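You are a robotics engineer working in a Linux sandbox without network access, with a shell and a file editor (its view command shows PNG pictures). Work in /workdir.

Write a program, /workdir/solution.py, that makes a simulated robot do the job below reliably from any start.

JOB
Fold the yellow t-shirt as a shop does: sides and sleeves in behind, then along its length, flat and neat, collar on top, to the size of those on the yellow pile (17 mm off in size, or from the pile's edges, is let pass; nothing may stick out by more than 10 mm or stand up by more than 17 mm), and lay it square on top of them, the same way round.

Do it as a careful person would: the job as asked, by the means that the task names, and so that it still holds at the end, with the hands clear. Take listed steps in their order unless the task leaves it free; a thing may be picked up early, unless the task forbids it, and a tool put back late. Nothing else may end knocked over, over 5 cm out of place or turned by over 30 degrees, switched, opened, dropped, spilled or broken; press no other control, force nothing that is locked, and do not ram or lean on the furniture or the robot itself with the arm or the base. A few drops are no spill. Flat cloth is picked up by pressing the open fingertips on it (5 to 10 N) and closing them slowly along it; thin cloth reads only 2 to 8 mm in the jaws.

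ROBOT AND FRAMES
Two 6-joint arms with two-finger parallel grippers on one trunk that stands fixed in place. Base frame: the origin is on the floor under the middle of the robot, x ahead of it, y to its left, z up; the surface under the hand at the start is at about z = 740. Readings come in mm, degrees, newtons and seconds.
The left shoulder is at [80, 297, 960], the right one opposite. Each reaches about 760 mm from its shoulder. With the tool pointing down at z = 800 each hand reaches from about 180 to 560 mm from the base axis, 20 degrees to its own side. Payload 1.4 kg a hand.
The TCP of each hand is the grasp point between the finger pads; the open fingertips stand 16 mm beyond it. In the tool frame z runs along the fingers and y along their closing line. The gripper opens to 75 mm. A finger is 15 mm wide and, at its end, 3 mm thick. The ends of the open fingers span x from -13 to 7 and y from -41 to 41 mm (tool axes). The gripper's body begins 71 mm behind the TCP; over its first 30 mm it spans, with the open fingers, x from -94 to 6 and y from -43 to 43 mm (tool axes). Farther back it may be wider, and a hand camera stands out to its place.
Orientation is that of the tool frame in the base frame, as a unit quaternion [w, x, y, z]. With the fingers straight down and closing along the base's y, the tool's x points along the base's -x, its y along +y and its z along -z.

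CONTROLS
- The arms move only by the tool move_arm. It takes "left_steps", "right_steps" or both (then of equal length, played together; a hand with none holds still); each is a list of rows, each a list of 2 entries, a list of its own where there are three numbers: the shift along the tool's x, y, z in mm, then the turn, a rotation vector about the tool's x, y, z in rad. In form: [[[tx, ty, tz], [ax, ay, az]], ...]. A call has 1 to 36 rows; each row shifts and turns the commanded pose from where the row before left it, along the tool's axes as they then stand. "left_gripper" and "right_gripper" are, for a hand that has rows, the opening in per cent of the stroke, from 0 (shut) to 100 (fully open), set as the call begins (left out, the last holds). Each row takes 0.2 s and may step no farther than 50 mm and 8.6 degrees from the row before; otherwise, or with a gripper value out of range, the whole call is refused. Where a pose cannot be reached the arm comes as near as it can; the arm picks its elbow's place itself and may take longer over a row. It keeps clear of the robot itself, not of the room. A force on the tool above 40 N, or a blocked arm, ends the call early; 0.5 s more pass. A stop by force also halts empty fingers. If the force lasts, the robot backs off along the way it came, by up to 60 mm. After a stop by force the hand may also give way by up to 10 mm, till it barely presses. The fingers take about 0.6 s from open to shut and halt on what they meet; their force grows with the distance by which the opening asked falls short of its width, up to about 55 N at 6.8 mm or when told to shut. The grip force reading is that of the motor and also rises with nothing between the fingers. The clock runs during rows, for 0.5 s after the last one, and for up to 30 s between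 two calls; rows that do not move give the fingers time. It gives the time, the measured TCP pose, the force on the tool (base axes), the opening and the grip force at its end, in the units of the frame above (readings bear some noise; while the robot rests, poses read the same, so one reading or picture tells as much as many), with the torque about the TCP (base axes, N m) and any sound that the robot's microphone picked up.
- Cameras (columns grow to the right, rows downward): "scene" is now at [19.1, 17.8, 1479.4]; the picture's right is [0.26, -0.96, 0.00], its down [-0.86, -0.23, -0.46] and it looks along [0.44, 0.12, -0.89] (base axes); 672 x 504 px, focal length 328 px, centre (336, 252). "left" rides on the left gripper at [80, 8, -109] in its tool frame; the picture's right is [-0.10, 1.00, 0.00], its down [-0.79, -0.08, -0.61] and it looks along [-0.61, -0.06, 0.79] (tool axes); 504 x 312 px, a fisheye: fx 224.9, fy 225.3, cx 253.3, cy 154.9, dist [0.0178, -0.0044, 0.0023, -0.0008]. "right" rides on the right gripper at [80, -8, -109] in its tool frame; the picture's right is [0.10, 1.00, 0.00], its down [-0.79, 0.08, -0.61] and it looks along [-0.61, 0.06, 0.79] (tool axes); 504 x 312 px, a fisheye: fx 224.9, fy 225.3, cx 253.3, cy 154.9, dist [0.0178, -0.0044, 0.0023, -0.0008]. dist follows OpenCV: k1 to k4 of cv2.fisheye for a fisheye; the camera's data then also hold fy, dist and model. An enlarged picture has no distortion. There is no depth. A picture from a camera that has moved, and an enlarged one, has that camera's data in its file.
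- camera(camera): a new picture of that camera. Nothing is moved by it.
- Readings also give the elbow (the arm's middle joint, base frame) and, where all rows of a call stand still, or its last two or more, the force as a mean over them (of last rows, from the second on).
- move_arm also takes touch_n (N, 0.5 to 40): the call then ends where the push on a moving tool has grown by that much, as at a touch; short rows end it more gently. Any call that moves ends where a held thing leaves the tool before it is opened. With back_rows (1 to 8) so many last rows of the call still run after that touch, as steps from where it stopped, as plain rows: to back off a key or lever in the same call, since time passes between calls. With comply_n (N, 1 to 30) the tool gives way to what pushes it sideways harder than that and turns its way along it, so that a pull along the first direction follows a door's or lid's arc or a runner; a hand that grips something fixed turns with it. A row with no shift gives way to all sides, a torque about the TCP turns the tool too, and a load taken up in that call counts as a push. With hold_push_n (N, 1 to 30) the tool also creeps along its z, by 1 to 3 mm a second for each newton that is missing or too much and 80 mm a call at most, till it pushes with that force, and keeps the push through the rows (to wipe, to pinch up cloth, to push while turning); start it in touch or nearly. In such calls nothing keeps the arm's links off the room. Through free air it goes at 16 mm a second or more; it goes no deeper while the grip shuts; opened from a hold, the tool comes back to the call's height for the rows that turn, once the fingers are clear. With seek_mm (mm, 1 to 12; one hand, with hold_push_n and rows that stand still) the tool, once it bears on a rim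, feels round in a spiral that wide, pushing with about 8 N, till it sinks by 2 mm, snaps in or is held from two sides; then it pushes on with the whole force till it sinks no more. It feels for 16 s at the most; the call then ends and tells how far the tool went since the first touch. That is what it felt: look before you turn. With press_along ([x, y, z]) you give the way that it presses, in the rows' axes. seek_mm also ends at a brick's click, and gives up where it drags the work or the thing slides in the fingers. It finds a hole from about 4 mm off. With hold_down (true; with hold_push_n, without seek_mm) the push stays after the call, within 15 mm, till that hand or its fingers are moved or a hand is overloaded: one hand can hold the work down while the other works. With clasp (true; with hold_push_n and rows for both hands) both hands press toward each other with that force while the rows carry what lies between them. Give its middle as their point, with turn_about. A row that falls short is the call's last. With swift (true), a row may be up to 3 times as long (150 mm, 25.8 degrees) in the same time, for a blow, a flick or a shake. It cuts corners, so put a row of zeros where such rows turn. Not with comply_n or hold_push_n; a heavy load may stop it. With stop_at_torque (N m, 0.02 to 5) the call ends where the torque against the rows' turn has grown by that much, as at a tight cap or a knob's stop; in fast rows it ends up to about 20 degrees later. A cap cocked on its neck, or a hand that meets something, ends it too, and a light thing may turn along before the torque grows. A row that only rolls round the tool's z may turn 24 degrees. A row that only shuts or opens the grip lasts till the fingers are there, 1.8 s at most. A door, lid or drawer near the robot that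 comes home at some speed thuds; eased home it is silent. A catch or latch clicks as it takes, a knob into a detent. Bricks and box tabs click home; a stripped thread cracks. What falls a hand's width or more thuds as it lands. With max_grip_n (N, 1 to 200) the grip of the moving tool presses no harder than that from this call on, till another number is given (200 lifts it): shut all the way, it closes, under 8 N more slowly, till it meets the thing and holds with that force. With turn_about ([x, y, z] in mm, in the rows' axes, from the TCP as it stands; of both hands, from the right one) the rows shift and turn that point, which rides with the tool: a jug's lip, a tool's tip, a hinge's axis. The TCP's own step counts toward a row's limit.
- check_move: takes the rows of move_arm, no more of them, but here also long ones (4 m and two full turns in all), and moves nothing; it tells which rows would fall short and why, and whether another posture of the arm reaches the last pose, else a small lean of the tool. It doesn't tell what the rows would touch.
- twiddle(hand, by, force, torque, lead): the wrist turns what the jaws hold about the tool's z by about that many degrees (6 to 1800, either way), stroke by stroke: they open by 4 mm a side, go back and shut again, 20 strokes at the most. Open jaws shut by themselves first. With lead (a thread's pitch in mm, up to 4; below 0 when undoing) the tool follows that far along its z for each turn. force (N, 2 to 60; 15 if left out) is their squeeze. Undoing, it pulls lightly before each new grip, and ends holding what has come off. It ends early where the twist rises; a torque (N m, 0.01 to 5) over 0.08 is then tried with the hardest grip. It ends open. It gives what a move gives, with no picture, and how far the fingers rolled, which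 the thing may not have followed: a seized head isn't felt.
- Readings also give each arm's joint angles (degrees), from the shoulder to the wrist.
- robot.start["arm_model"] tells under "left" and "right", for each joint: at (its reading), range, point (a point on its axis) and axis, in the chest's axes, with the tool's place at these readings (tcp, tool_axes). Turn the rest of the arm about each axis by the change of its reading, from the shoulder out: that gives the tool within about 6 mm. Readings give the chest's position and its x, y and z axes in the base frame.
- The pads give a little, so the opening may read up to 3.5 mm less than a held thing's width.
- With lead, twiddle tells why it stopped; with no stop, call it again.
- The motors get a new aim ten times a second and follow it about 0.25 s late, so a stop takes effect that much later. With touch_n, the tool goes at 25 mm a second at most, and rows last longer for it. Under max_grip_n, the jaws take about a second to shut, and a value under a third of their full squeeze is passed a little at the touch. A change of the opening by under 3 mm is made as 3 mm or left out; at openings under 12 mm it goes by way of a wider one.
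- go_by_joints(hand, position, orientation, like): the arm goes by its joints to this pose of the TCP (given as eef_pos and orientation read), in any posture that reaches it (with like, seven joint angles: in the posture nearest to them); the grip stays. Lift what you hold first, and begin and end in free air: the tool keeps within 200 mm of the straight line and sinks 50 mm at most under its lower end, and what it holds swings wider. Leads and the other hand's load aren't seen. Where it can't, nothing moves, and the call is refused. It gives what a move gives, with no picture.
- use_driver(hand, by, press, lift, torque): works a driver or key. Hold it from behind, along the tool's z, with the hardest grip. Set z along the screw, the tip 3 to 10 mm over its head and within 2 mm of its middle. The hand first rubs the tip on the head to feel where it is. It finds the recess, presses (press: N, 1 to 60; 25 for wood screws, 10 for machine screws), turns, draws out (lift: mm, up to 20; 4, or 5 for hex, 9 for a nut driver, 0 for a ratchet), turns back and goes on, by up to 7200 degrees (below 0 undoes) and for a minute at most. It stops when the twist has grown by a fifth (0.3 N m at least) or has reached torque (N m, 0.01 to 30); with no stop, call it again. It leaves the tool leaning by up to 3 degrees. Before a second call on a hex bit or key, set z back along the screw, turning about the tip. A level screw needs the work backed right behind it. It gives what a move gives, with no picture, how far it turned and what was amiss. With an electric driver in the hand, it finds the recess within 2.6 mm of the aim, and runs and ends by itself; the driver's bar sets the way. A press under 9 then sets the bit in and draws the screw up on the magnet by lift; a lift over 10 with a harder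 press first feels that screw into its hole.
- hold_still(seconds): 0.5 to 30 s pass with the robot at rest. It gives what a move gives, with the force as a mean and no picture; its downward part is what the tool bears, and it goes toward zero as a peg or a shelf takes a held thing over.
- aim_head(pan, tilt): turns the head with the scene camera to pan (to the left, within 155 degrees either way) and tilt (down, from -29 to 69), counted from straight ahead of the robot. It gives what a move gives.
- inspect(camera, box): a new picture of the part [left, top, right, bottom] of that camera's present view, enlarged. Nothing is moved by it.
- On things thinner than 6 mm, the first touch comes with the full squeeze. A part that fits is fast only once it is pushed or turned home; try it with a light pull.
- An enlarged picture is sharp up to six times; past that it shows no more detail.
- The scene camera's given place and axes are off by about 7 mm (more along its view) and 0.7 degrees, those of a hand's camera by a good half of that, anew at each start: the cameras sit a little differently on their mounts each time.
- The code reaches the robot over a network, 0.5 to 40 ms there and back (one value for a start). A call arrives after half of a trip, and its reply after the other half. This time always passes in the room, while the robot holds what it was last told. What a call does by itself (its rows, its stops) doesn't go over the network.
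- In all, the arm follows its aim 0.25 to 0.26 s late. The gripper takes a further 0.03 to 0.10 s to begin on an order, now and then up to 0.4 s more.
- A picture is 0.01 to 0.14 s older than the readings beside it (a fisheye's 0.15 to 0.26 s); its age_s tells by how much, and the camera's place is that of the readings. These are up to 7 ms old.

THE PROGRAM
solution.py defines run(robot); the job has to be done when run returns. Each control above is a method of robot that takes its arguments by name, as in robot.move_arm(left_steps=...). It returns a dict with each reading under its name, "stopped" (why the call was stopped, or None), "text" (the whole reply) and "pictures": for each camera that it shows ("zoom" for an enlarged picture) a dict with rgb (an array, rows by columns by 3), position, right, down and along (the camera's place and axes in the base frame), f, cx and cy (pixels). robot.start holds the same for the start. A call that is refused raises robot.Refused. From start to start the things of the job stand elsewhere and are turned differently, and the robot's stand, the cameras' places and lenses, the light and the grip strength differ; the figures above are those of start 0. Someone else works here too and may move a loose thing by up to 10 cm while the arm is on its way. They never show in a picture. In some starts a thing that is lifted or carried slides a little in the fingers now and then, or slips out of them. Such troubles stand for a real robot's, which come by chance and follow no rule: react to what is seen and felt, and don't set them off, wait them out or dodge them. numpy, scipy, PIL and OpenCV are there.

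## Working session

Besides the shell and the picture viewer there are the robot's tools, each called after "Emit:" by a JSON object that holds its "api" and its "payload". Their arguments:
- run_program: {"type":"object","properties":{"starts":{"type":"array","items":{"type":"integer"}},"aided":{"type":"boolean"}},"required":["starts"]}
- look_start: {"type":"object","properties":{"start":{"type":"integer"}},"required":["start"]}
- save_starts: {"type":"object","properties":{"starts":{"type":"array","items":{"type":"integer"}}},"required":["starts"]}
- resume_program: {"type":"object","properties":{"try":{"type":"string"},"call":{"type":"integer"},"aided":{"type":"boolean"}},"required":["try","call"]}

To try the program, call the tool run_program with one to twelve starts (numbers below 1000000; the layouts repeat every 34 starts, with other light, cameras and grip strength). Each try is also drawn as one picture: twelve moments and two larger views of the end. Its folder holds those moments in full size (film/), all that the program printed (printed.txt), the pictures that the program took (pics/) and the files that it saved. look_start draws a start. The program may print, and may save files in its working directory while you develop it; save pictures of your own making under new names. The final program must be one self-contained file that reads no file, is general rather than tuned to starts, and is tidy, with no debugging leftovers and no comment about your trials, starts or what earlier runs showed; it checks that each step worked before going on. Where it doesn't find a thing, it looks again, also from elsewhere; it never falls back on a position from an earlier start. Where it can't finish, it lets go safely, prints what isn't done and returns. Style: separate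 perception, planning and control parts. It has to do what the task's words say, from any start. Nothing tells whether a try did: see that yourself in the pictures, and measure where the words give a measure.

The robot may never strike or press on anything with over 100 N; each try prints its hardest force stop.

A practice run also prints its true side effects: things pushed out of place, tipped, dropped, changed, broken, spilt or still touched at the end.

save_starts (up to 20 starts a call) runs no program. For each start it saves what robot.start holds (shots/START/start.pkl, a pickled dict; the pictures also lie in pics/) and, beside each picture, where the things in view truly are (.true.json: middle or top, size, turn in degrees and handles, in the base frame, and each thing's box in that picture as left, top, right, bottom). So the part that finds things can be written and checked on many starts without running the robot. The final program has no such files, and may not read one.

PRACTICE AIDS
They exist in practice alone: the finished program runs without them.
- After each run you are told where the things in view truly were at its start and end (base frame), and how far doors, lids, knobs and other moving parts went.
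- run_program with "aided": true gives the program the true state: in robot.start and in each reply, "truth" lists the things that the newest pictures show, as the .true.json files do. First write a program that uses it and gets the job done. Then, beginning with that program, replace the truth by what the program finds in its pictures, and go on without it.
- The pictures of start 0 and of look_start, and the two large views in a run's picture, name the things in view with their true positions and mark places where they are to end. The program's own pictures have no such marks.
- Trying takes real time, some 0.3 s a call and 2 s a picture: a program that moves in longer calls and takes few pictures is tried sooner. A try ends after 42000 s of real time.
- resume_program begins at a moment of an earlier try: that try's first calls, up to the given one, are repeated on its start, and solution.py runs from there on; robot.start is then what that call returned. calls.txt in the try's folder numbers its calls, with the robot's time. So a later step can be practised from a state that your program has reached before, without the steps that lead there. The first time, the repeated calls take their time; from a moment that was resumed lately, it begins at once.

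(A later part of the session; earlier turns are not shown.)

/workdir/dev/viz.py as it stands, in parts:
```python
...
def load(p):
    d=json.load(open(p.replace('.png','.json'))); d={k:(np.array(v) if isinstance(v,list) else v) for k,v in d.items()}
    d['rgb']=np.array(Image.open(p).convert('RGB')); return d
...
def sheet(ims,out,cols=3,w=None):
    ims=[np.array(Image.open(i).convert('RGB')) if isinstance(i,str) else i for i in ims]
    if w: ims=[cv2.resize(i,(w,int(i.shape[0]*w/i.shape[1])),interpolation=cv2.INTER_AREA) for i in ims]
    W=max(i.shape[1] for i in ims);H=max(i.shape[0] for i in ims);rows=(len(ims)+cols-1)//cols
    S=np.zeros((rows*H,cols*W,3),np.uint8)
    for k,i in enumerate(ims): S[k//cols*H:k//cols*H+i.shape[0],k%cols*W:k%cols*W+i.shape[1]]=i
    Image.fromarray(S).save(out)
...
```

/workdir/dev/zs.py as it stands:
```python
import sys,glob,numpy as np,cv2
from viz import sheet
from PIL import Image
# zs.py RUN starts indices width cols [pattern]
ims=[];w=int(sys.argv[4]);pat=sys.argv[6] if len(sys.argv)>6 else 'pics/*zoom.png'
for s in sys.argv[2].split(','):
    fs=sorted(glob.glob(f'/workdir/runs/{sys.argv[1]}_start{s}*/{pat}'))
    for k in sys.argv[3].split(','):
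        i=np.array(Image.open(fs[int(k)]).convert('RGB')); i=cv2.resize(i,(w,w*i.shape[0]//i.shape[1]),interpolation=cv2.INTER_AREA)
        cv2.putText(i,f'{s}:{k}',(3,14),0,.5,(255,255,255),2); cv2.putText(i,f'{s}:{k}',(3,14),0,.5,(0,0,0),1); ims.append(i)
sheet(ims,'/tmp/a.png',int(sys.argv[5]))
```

View /tmp/a.png

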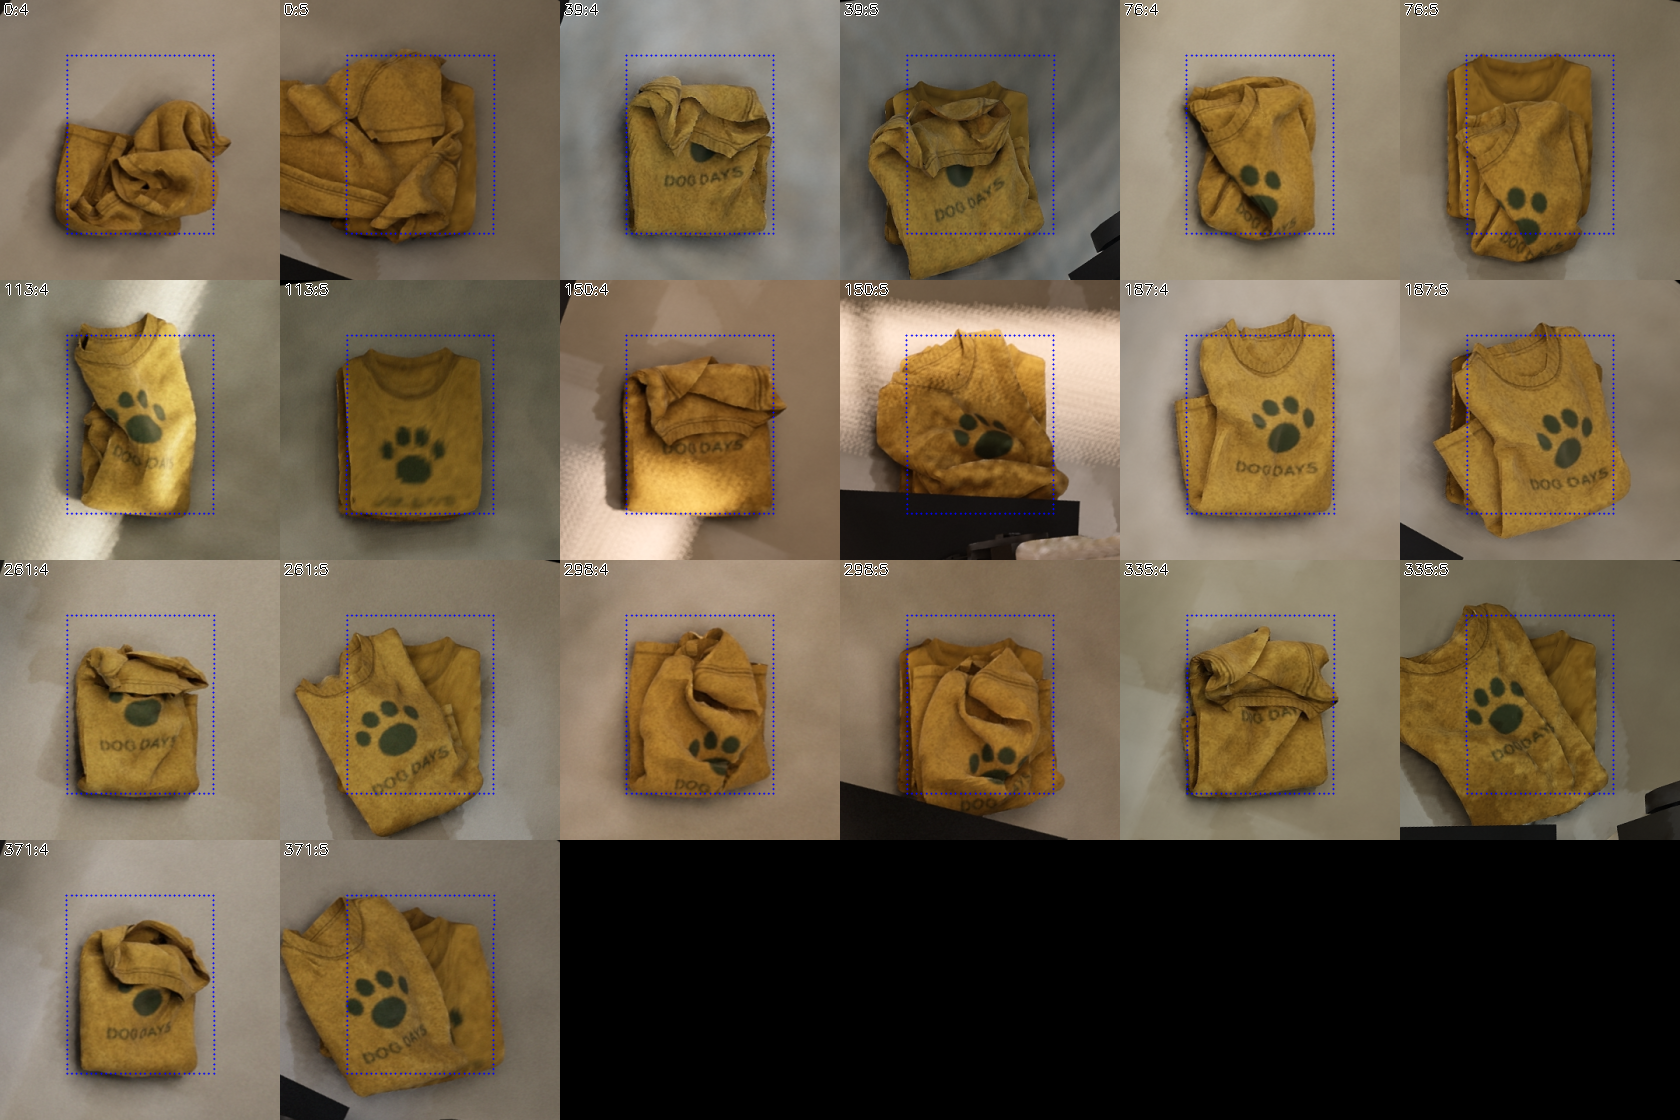

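```bash
cd /workdir/runs/023_start227; ls film pics | head -100; grep -n "TRUTH" log.txt | tail -9; cat printed.txt | tail
```

```text
film:
00_0s.png
01_5s.png
02_19s.png
03_33s.png
04_44s.png
05_63s.png
06_76s.png
07_91s.png
08_105s.png
09_123s.png
10_139s.png
11_150s.png

pics:
000_left.json
000_left.png
000_right.json
000_right.png
000_scene.json
000_scene.png
004_scene.json
004_scene.png
006_zoom.json
006_zoom.png
009_left.json
009_left.png
010_right.json
010_right.png
022_zoom.json
022_zoom.png
025_left.json
025_left.png
026_right.json
026_right.png
033_zoom.json
033_zoom.png
040_zoom.json
040_zoom.png
043_left.json
043_left.png
044_right.json
044_right.png
050_zoom.json
050_zoom.png
057_zoom.json
057_zoom.png
060_left.json
060_left.png
061_right.json
061_right.png
067_zoom.json
067_zoom.png
068_zoom.json
068_zoom.png
071_zoom.json
071_zoom.png
072_zoom.json
072_zoom.png
074_zoom.json
074_zoom.png
081_zoom.json
081_zoom.png
082_zoom.json
082_zoom.png
084_right.json
084_right.png
089_zoom.json
089_zoom.png
091_zoom.json
091_zoom.png
094_zoom.json
094_zoom.png
096_zoom.json
096_zoom.png
098_zoom.json
098_zoom.png
100_zoom.json
100_zoom.png
105_zoom.json
105_zoom.png
60:  TRUTH top 779 own [[629, 311, 760], [687, 225, 757], [402, 25, 746], [442, 34, 779]] neck [387, -46, 742] corners [[332, 35, 744], [461, -113, 752], [741, 183, 750], [604, 321, 748]]
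76:  TRUTH top 951 own [[458, 108, 751], [482, 34, 757], [220, -27, 903], [259, -59, 871]] neck [217, -61, 941] corners [[184, 36, 927], [268, -157, 940], [518, -25, 750], [448, 147, 742]]
83:  TRUTH top 779 own [[460, 107, 751], [481, 36, 754], [455, 70, 753], [407, 104, 753]] neck [504, 70, 742] corners [[275, 81, 751], [359, -107, 761], [543, -24, 753], [452, 152, 771]]
87:  TRUTH top 779 own [[460, 107, 751], [481, 36, 754], [455, 70, 753], [407, 104, 753]] neck [504, 70, 742] corners [[275, 81, 751], [359, -107, 761], [543, -24, 753], [452, 152, 771]]
99:  TRUTH top 860 own [[442, -202, 755], [431, -266, 798], [416, -218, 781], [392, -187, 754]] neck [467, -252, 779] corners [[258, -167, 752], [301, -353, 797], [450, -349, 811], [452, -157, 765]]
105:  TRUTH top 841 own [[444, -241, 782], [437, -324, 796], [419, -273, 797], [391, -231, 774]] neck [471, -301, 783] corners [[261, -214, 777], [302, -413, 793], [462, -406, 790], [450, -204, 788]]
111:  TRUTH top 835 own [[440, -261, 792], [424, -342, 795], [410, -291, 797], [390, -245, 785]] neck [462, -321, 783] corners [[262, -216, 778], [282, -422, 791], [448, -424, 791], [450, -227, 805]]
117:  TRUTH top 835 own [[439, -263, 793], [425, -344, 795], [409, -294, 798], [388, -248, 788]] neck [462, -323, 783] corners [[258, -224, 786], [285, -429, 793], [451, -425, 791], [446, -227, 799]]
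121:  TRUTH top 829 own [[440, -262, 792], [426, -344, 795], [410, -292, 797], [388, -247, 787]] neck [462, -322, 783] corners [[258, -222, 779], [283, -429, 792], [452, -425, 789], [448, -225, 802]]
```

```bash
cd /workdir/dev; python - <<'E'
from viz import sheet
from PIL import Image
import numpy as np,glob,cv2
ims=[]
for s in (227,14):
    d=f'/workdir/runs/023_start{s}'
    for f in [sorted(glob.glob(d+'/pics/*right.png'))[-1], d+'/film/10_*', d+'/film/11_*']:
        f=glob.glob(f)[0]
        i=np.array(Image.open(f).convert('RGB')); print(f,i.shape); ims.append(cv2.resize(i,(640,480),interpolation=cv2.INTER_CUBIC))
sheet(ims,'/tmp/a.png',3)
E
```

```text
/workdir/runs/023_start227/pics/084_right.png (312, 504, 3)
/workdir/runs/023_start227/film/10_139s.png (400, 640, 3)
/workdir/runs/023_start227/film/11_150s.png (400, 640, 3)
/workdir/runs/023_start14/pics/102_right.png (312, 504, 3)
/workdir/runs/023_start14/film/10_157s.png (400, 640, 3)
/workdir/runs/023_start14/film/11_169s.png (400, 640, 3)
```

View /tmp/a.png

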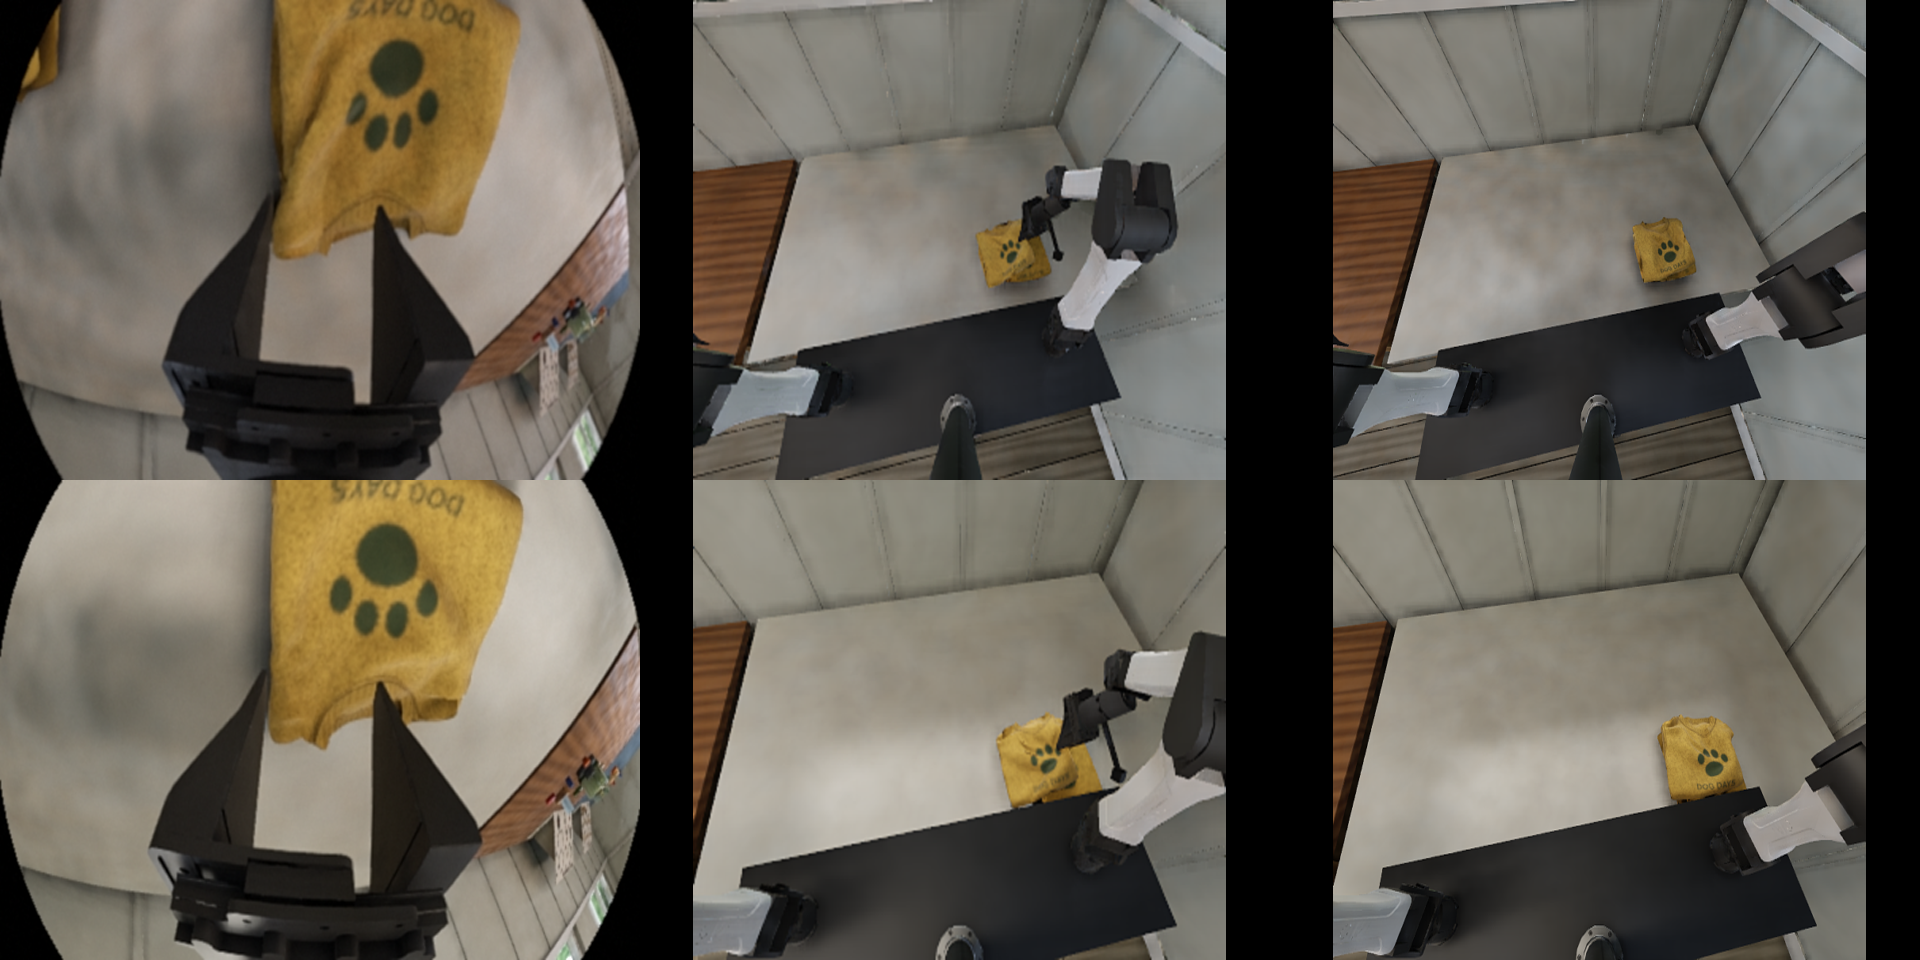

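View /workdir/runs/023_start227/film.png

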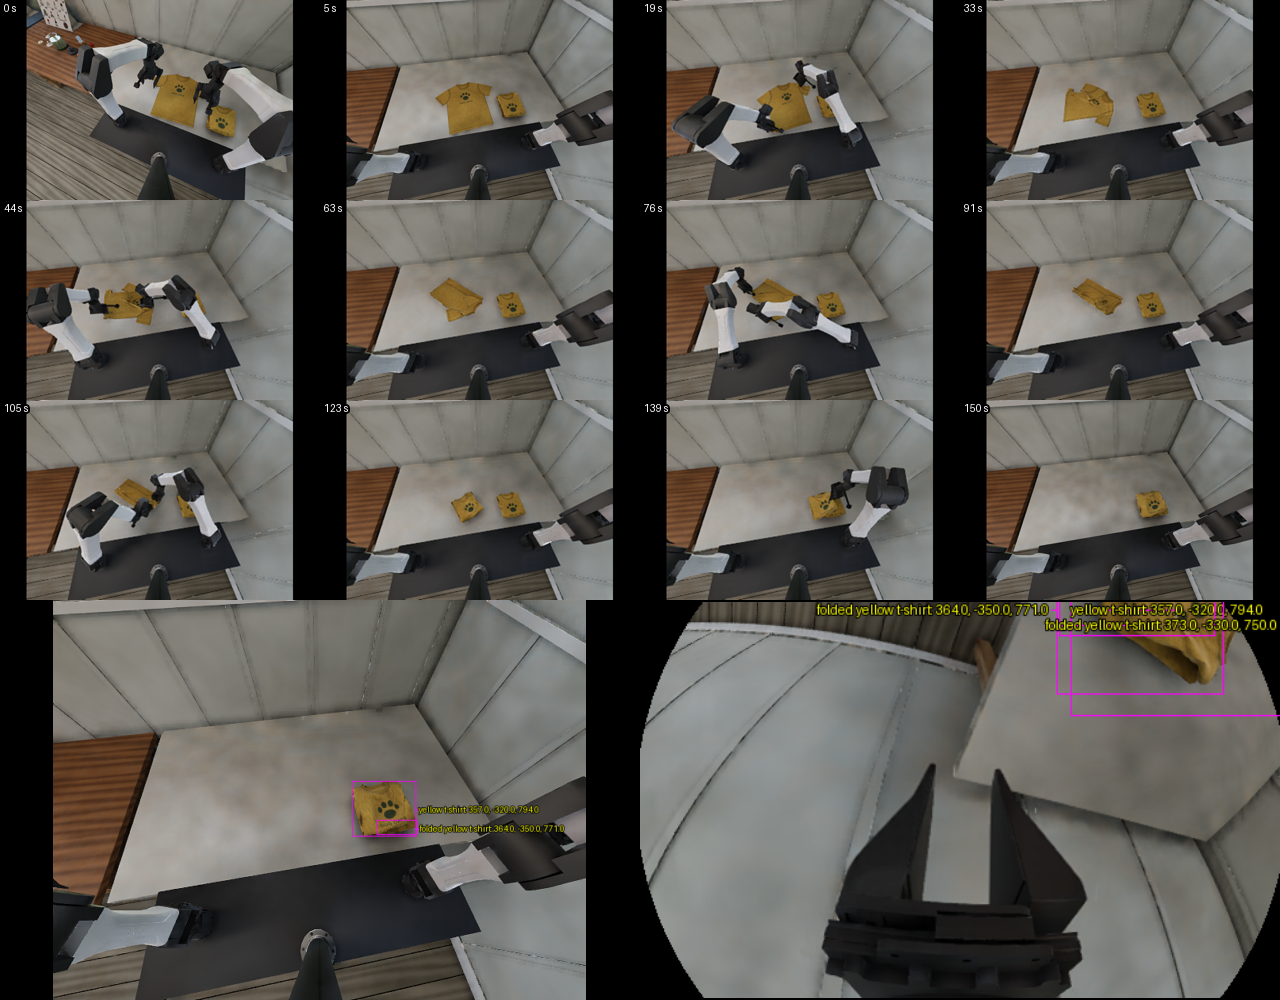

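```bash
cd /workdir/dev; ls ../runs/022_start376; tail -42 ../runs/022_start376/log.txt | cut -c1-230; grep -n "def drag" -A22 job7.py; python zs.py 022 376 -7,-6,-5,-4,-3,-2,-1 480 4
```

```text
calls.txt
film
film.png
log.txt
pics
printed.txt
solution.py
top_0.png
top_1.png
top_2.png
top_3.png
top_4.png
top_5.png
top_6.png
top_7.png
top_t.png
[press 7] t=150.5 real=4022 gap=34
    r tip=[313.9 -46.8 744.5] e=[0.4 2.1 8.5] h/l/t=99/26/-4 F=[ 0.1 -0.2 15.4] o=43.9
  right touch: off 0.5 sd 3.5
  landed {'right': (array([7.4, 3.5, 2.1]), 3.7, np.float64(12.0))}
  corners {'left': (421.0, -56.0), 'right': (423.0, 57.0)} got {'left': array([409.4, -64. ]), 'right': array([406.1,  54.8])}
[towed] t=156.8 real=4306 gap=41
    l tip=[215.2  53.5 925.4] e=[-1.1  0.1  0.4] h/l/t=-80/40/4 F=[ 0.8 -0.2 -2.3] o=2.4
    r tip=[231.3 -68.2 923.8] e=[-1.1 -1.6 -1.2] h/l/t=99/30/-4 F=[2.1 0.6 0.7] o=3.4
  TRUTH top 934 own [[519, 61, 750], [494, 19, 755], [219, 38, 875], [284, -35, 832]] neck [191, 2, 922] corners [[199, 61, 911], [220, -88, 928], [518, -59, 749], [506, 110, 752]]
  SLAB [404, -302, 771] -13 tilt 0
  SLAB [414, -303, 750] -16 tilt 0
  hem at -4.0 sides [np.float64(99.0), np.float64(-65.0)]
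[laid] t=161.2 real=4557 gap=37
    l tip=[471.1  98.4 783.6] e=[-1.1  1.9 -4.4] h/l/t=-80/42/-0 F=[-3.6  0.9  1.5] o=2.4
    r tip=[486.7 -20.8 784.2] e=[-1.7  2.7 -3.8] h/l/t=99/33/-0 F=[-4.5 -0.9 -0.6] o=3.4
  TRUTH top 788 own [[519, 60, 750], [491, 22, 747], [430, 60, 757], [337, 21, 753]] neck [483, 69, 771] corners [[300, 75, 750], [329, -87, 753], [518, -60, 748], [505, 111, 751]]
5: at [318.4  -4.8] 8.6 shift [  8.  -14.4] -1.0 left [85. 83. 84. 82. 82. 82. 82. 82. 84.] right [-82. -82. -83. -82. -82. -82. -82. -82. -81.] end 217 [ 79. 199. 196. 207. 205. 215. 208. 214. 211. 212.]
  TRUTH top 788 own [[519, 60, 750], [491, 22, 747], [430, 60, 757], [337, 21, 753]] neck [483, 69, 771] corners [[300, 75, 750], [329, -87, 753], [518, -60, 748], [505, 111, 751]]
PILE [ 411.4 -301.5] -13.3 share 1.00
  right sees: change [ 1.5 -5.3 -5.7] [-1.2 -0.1 -0.3] share 0.41 n 264 surprise 6
[press 2] t=180.4 real=4752 gap=383
    r tip=[439.9 -57.  748.6] e=[-2.3 -2.3  3.4] h/l/t=8/8/14 F=[0.1 0.2 9. ] o=52.7
[shut] t=182.6 real=4918 gap=377
    r tip=[442.9 -42.  746.8] e=[5.1 1.2 1.9] h/l/t=8/8/14 F=[-1.2 -2.7 10. ] o=6.5
  got {'right': array([117.6, -55.4])} edges {'left': 81.0, 'right': -83.0} at 115
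[over] t=185.9 real=5131 gap=465
    r tip=[ 433.3 -223.8  836.9] e=[-3.1  1.4 -3.1] h/l/t=-13/13/25 F=[ 3.4 -0.4 -1.3] o=6.1
  TRUTH top 855 own [[545, -191, 752], [496, -219, 786], [465, -155, 758], [365, -159, 760]] neck [516, -172, 770] corners [[327, -242, 820], [489, -272, 826], [553, -146, 747], [352, -94, 770]]
  SLAB [404, -302, 771] -13 tilt 0
  SLAB [414, -303, 750] -16 tilt 0
[laid] t=188.5 real=5308 gap=529
    r tip=[ 404.2 -362.1  796.6] e=[ 0.6  1.3 -3.4] h/l/t=-13/14/40 F=[-2.4  2.1  0.4] o=5.8
  TRUTH top 822 own [[532, -279, 789], [481, -326, 788], [450, -243, 796], [348, -253, 792]] neck [500, -274, 792] corners [[299, -351, 788], [469, -399, 790], [535, -233, 779], [331, -190, 794]]
  SLAB [403, -310, 771] -11 tilt 0
  SLAB [414, -304, 750] -15 tilt 0
  TRUTH top 822 own [[532, -279, 789], [482, -325, 788], [450, -242, 795], [348, -253, 792]] neck [501, -273, 794] corners [[299, -351, 788], [470, -400, 787], [535, -233, 778], [330, -190, 790]]
[press 12] t=202.3 real=5549 gap=445
    r tip=[ 325.7 -280.3  786.4] e=[1.9 0.4 3.4] h/l/t=-13/12/0 F=[-0.5 -1.1  9.3] o=69.7
  TRUTH top 822 own [[532, -278, 789], [482, -325, 788], [450, -242, 796], [348, -253, 792]] neck [501, -273, 794] corners [[298, -351, 787], [470, -400, 787], [535, -232, 778], [330, -190, 787]]
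[end] t=206.6 real=5618 gap=462
    l tip=[149.6 541.7 996.3] e=[-0.4  1.7 -3.7] h/l/t=71/10/0 F=[0.4 0.8 1.6] o=67.7
    r tip=[  90.1 -540.5  998.5] e=[ 0.1 -0.5 -1.5] h/l/t=-82/10/-0 F=[-0.3 -0.3 -1.6] o=70.0
```

View /tmp/a.png

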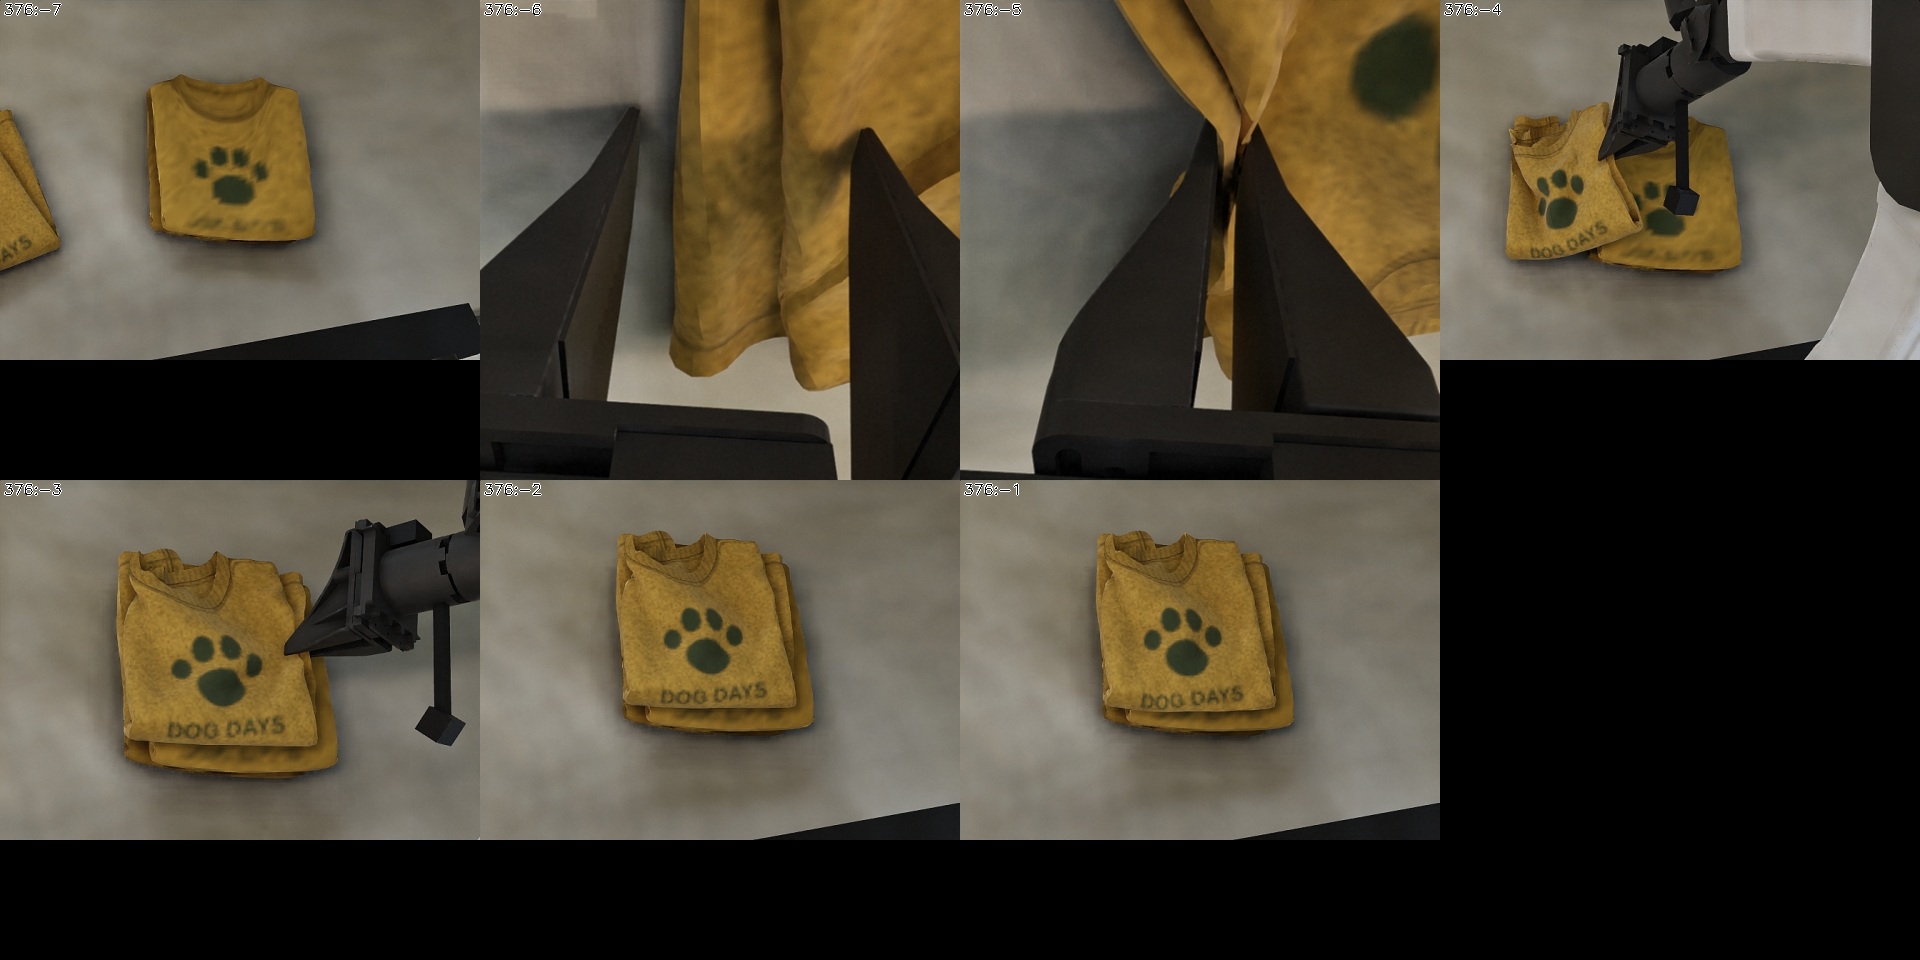

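```bash
cd /workdir/dev
cat t33.py; cat > t36.py <<'E'
import json,numpy as np
for s in range(34):
    t=json.load(open(f'/workdir/shots/{s}/pics/000_scene.true.json'))['things']
    f=[x for x in t if 'folded' in x['name']]
    if not f: print(s,'-'); continue
    f=max(f,key=lambda x:x['centre'][2]); c=np.array(f['centre'][:2]); a=f['yaw']+90
    out=f'{s:2d} {c} {a:4.0f} '
    for k,ka in (((400,25),22),((400,25),10),((470,25),22)):
        ch=c-k; turn=a-ka; b=np.degrees(np.arctan2(ch[1],ch[0]))-(ka+turn/2); d=np.linalg.norm(ch)
        fu,fv=np.cos(np.radians(b)),np.sin(np.radians(b)); off=6400*np.radians(turn)/d
        u=112+off*fv+(-62+off*fu)*fu/fv
        x=c[0]+(u-114)*np.cos(np.radians(a))+55*np.sin(np.radians(a))
        out+=f'| d {d:.0f} b {b:.0f} u {u:4.0f} x {x:.0f} '
    print(out)
E
python t36.py
```

```text
exec(open('/workdir/solution.py').read())
import pickle,json
from viz import load
out=[]
for s in range(34):
    st=pickle.load(open(f'/workdir/shots/{s}/start.pkl','rb'))
    T=json.load(open(f'/workdir/shots/{s}/pics/000_scene.true.json'))['things']
    sl=[t for t in T if 'folded' in t['name']]
    if sl: t=sl[0]; out.append((s,*t['centre'][:2],t['yaw']+90))
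    else: out.append((s,None,None,None))
for o in sorted([o for o in out if o[1]],key=lambda o:o[1]): print(o)
print([o[0] for o in out if not o[1]])
 0 [ 367. -370.]   20 | d 396 b -116 u   83 x 356 | d 396 b -110 u   87 x 360 | d 408 b -126 u   68 x 343 
 1 [ 373. -417.]    1 | d 443 b -105 u  101 x 361 | d 443 b -99 u  104 x 364 | d 453 b -114 u   90 x 350 
 2 [ 404. -302.]  -13 | d 327 b -94 u  120 x 397 | d 327 b -88 u  122 x 400 | d 334 b -106 u  107 x 384 
 3 [ 370. -378.]    6 | d 404 b -108 u   96 x 358 | d 404 b -102 u  100 x 361 | d 415 b -118 u   84 x 346 
 4 [ 422. -376.]   16 | d 402 b -106 u   96 x 420 | d 402 b -100 u  100 x 423 | d 404 b -116 u   84 x 408 
 5 [ 370. -526.]  -18 | d 552 b -95 u  115 x 354 | d 552 b -89 u  119 x 357 | d 560 b -102 u  107 x 346 
 6 [ 324. -461.]   28 | d 492 b -124 u   69 x 310 | d 492 b -118 u   75 x 315 | d 507 b -132 u   55 x 298 
 7 [ 309. -401.]  -27 | d 436 b -100 u  114 x 284 | d 436 b -94 u  118 x 287 | d 455 b -108 u  104 x 275 
 8 [ 395. -349.]    0 | d 374 b -102 u  106 x 387 | d 374 b -96 u  109 x 390 | d 381 b -112 u   93 x 374 
 9 [ 368. -305.]   12 | d 332 b -113 u   90 x 356 | d 332 b -107 u   93 x 359 | d 345 b -124 u   74 x 340 
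10 [ 317. -292.]   30 | d 328 b -131 u   55 x 294 | d 328 b -125 u   61 x 298 | d 352 b -142 u   29 x 271 
11 -
12 [ 365. -348.]  -20 | d 375 b -96 u  118 x 350 | d 375 b -90 u  121 x 352 | d 387 b -107 u  106 x 339 
13 [ 319. -362.]   -2 | d 395 b -112 u   94 x 298 | d 395 b -106 u   98 x 301 | d 415 b -121 u   82 x 285 
14 [ 275. -351.]    3 | d 396 b -121 u   81 x 245 | d 396 b -115 u   85 x 249 | d 424 b -130 u   67 x 231 
15 [ 363. -464.]   18 | d 490 b -114 u   85 x 352 | d 490 b -108 u   90 x 357 | d 501 b -122 u   74 x 342 
16 [ 479. -476.]   14 | d 507 b -99 u  104 x 483 | d 507 b -93 u  108 x 486 | d 501 b -107 u   95 x 474 
17 [ 371. -486.]   28 | d 512 b -118 u   77 x 364 | d 512 b -112 u   82 x 369 | d 521 b -126 u   65 x 354 
18 [ 396. -285.]    4 | d 310 b -104 u  104 x 389 | d 310 b -98 u  106 x 392 | d 319 b -116 u   88 x 374 
19 [ 380. -452.]  -28 | d 477 b -89 u  124 x 363 | d 477 b -83 u  128 x 367 | d 485 b -98 u  115 x 355 
20 [ 526. -349.]  -16 | d 395 b -74 u  141 x 536 | d 395 b -68 u  144 x 540 | d 378 b -84 u  129 x 526 
21 [ 310. -425.]  -20 | d 459 b -102 u  109 x 286 | d 459 b -96 u  112 x 290 | d 478 b -111 u   99 x 277 
22 [ 328. -383.]    3 | d 414 b -113 u   92 x 309 | d 414 b -107 u   96 x 312 | d 432 b -122 u   79 x 296 
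23 [ 363. -329.]    2 | d 356 b -108 u   98 x 349 | d 356 b -102 u  101 x 352 | d 370 b -119 u   85 x 336 
24 -
25 [ 354. -352.]  -14 | d 380 b -101 u  111 x 338 | d 380 b -95 u  114 x 340 | d 394 b -111 u   99 x 326 
26 [ 308. -332.]   14 | d 369 b -122 u   75 x 284 | d 369 b -116 u   80 x 288 | d 392 b -132 u   58 x 267 
27 [ 406. -446.]    0 | d 471 b -100 u  106 x 398 | d 471 b -94 u  110 x 402 | d 475 b -109 u   96 x 388 
28 [ 313. -513.]    6 | d 545 b -113 u   89 x 294 | d 545 b -107 u   94 x 299 | d 560 b -120 u   80 x 284 
29 [ 337. -453.]   -1 | d 482 b -108 u   97 x 319 | d 482 b -102 u  101 x 323 | d 496 b -116 u   87 x 310 
30 [ 484. -344.]  -20 | d 378 b -78 u  138 x 487 | d 378 b -72 u  141 x 491 | d 369 b -89 u  126 x 476 
31 [ 364. -472.]   26 | d 498 b -118 u   78 x 356 | d 498 b -112 u   83 x 360 | d 508 b -126 u   66 x 345 
32 [ 452. -307.]  -12 | d 336 b -86 u  128 x 454 | d 336 b -80 u  130 x 456 | d 332 b -98 u  115 x 441 
33 [ 321. -425.]  -24 | d 457 b -99 u  114 x 298 | d 457 b -93 u  117 x 301 | d 474 b -107 u  104 x 290 
```

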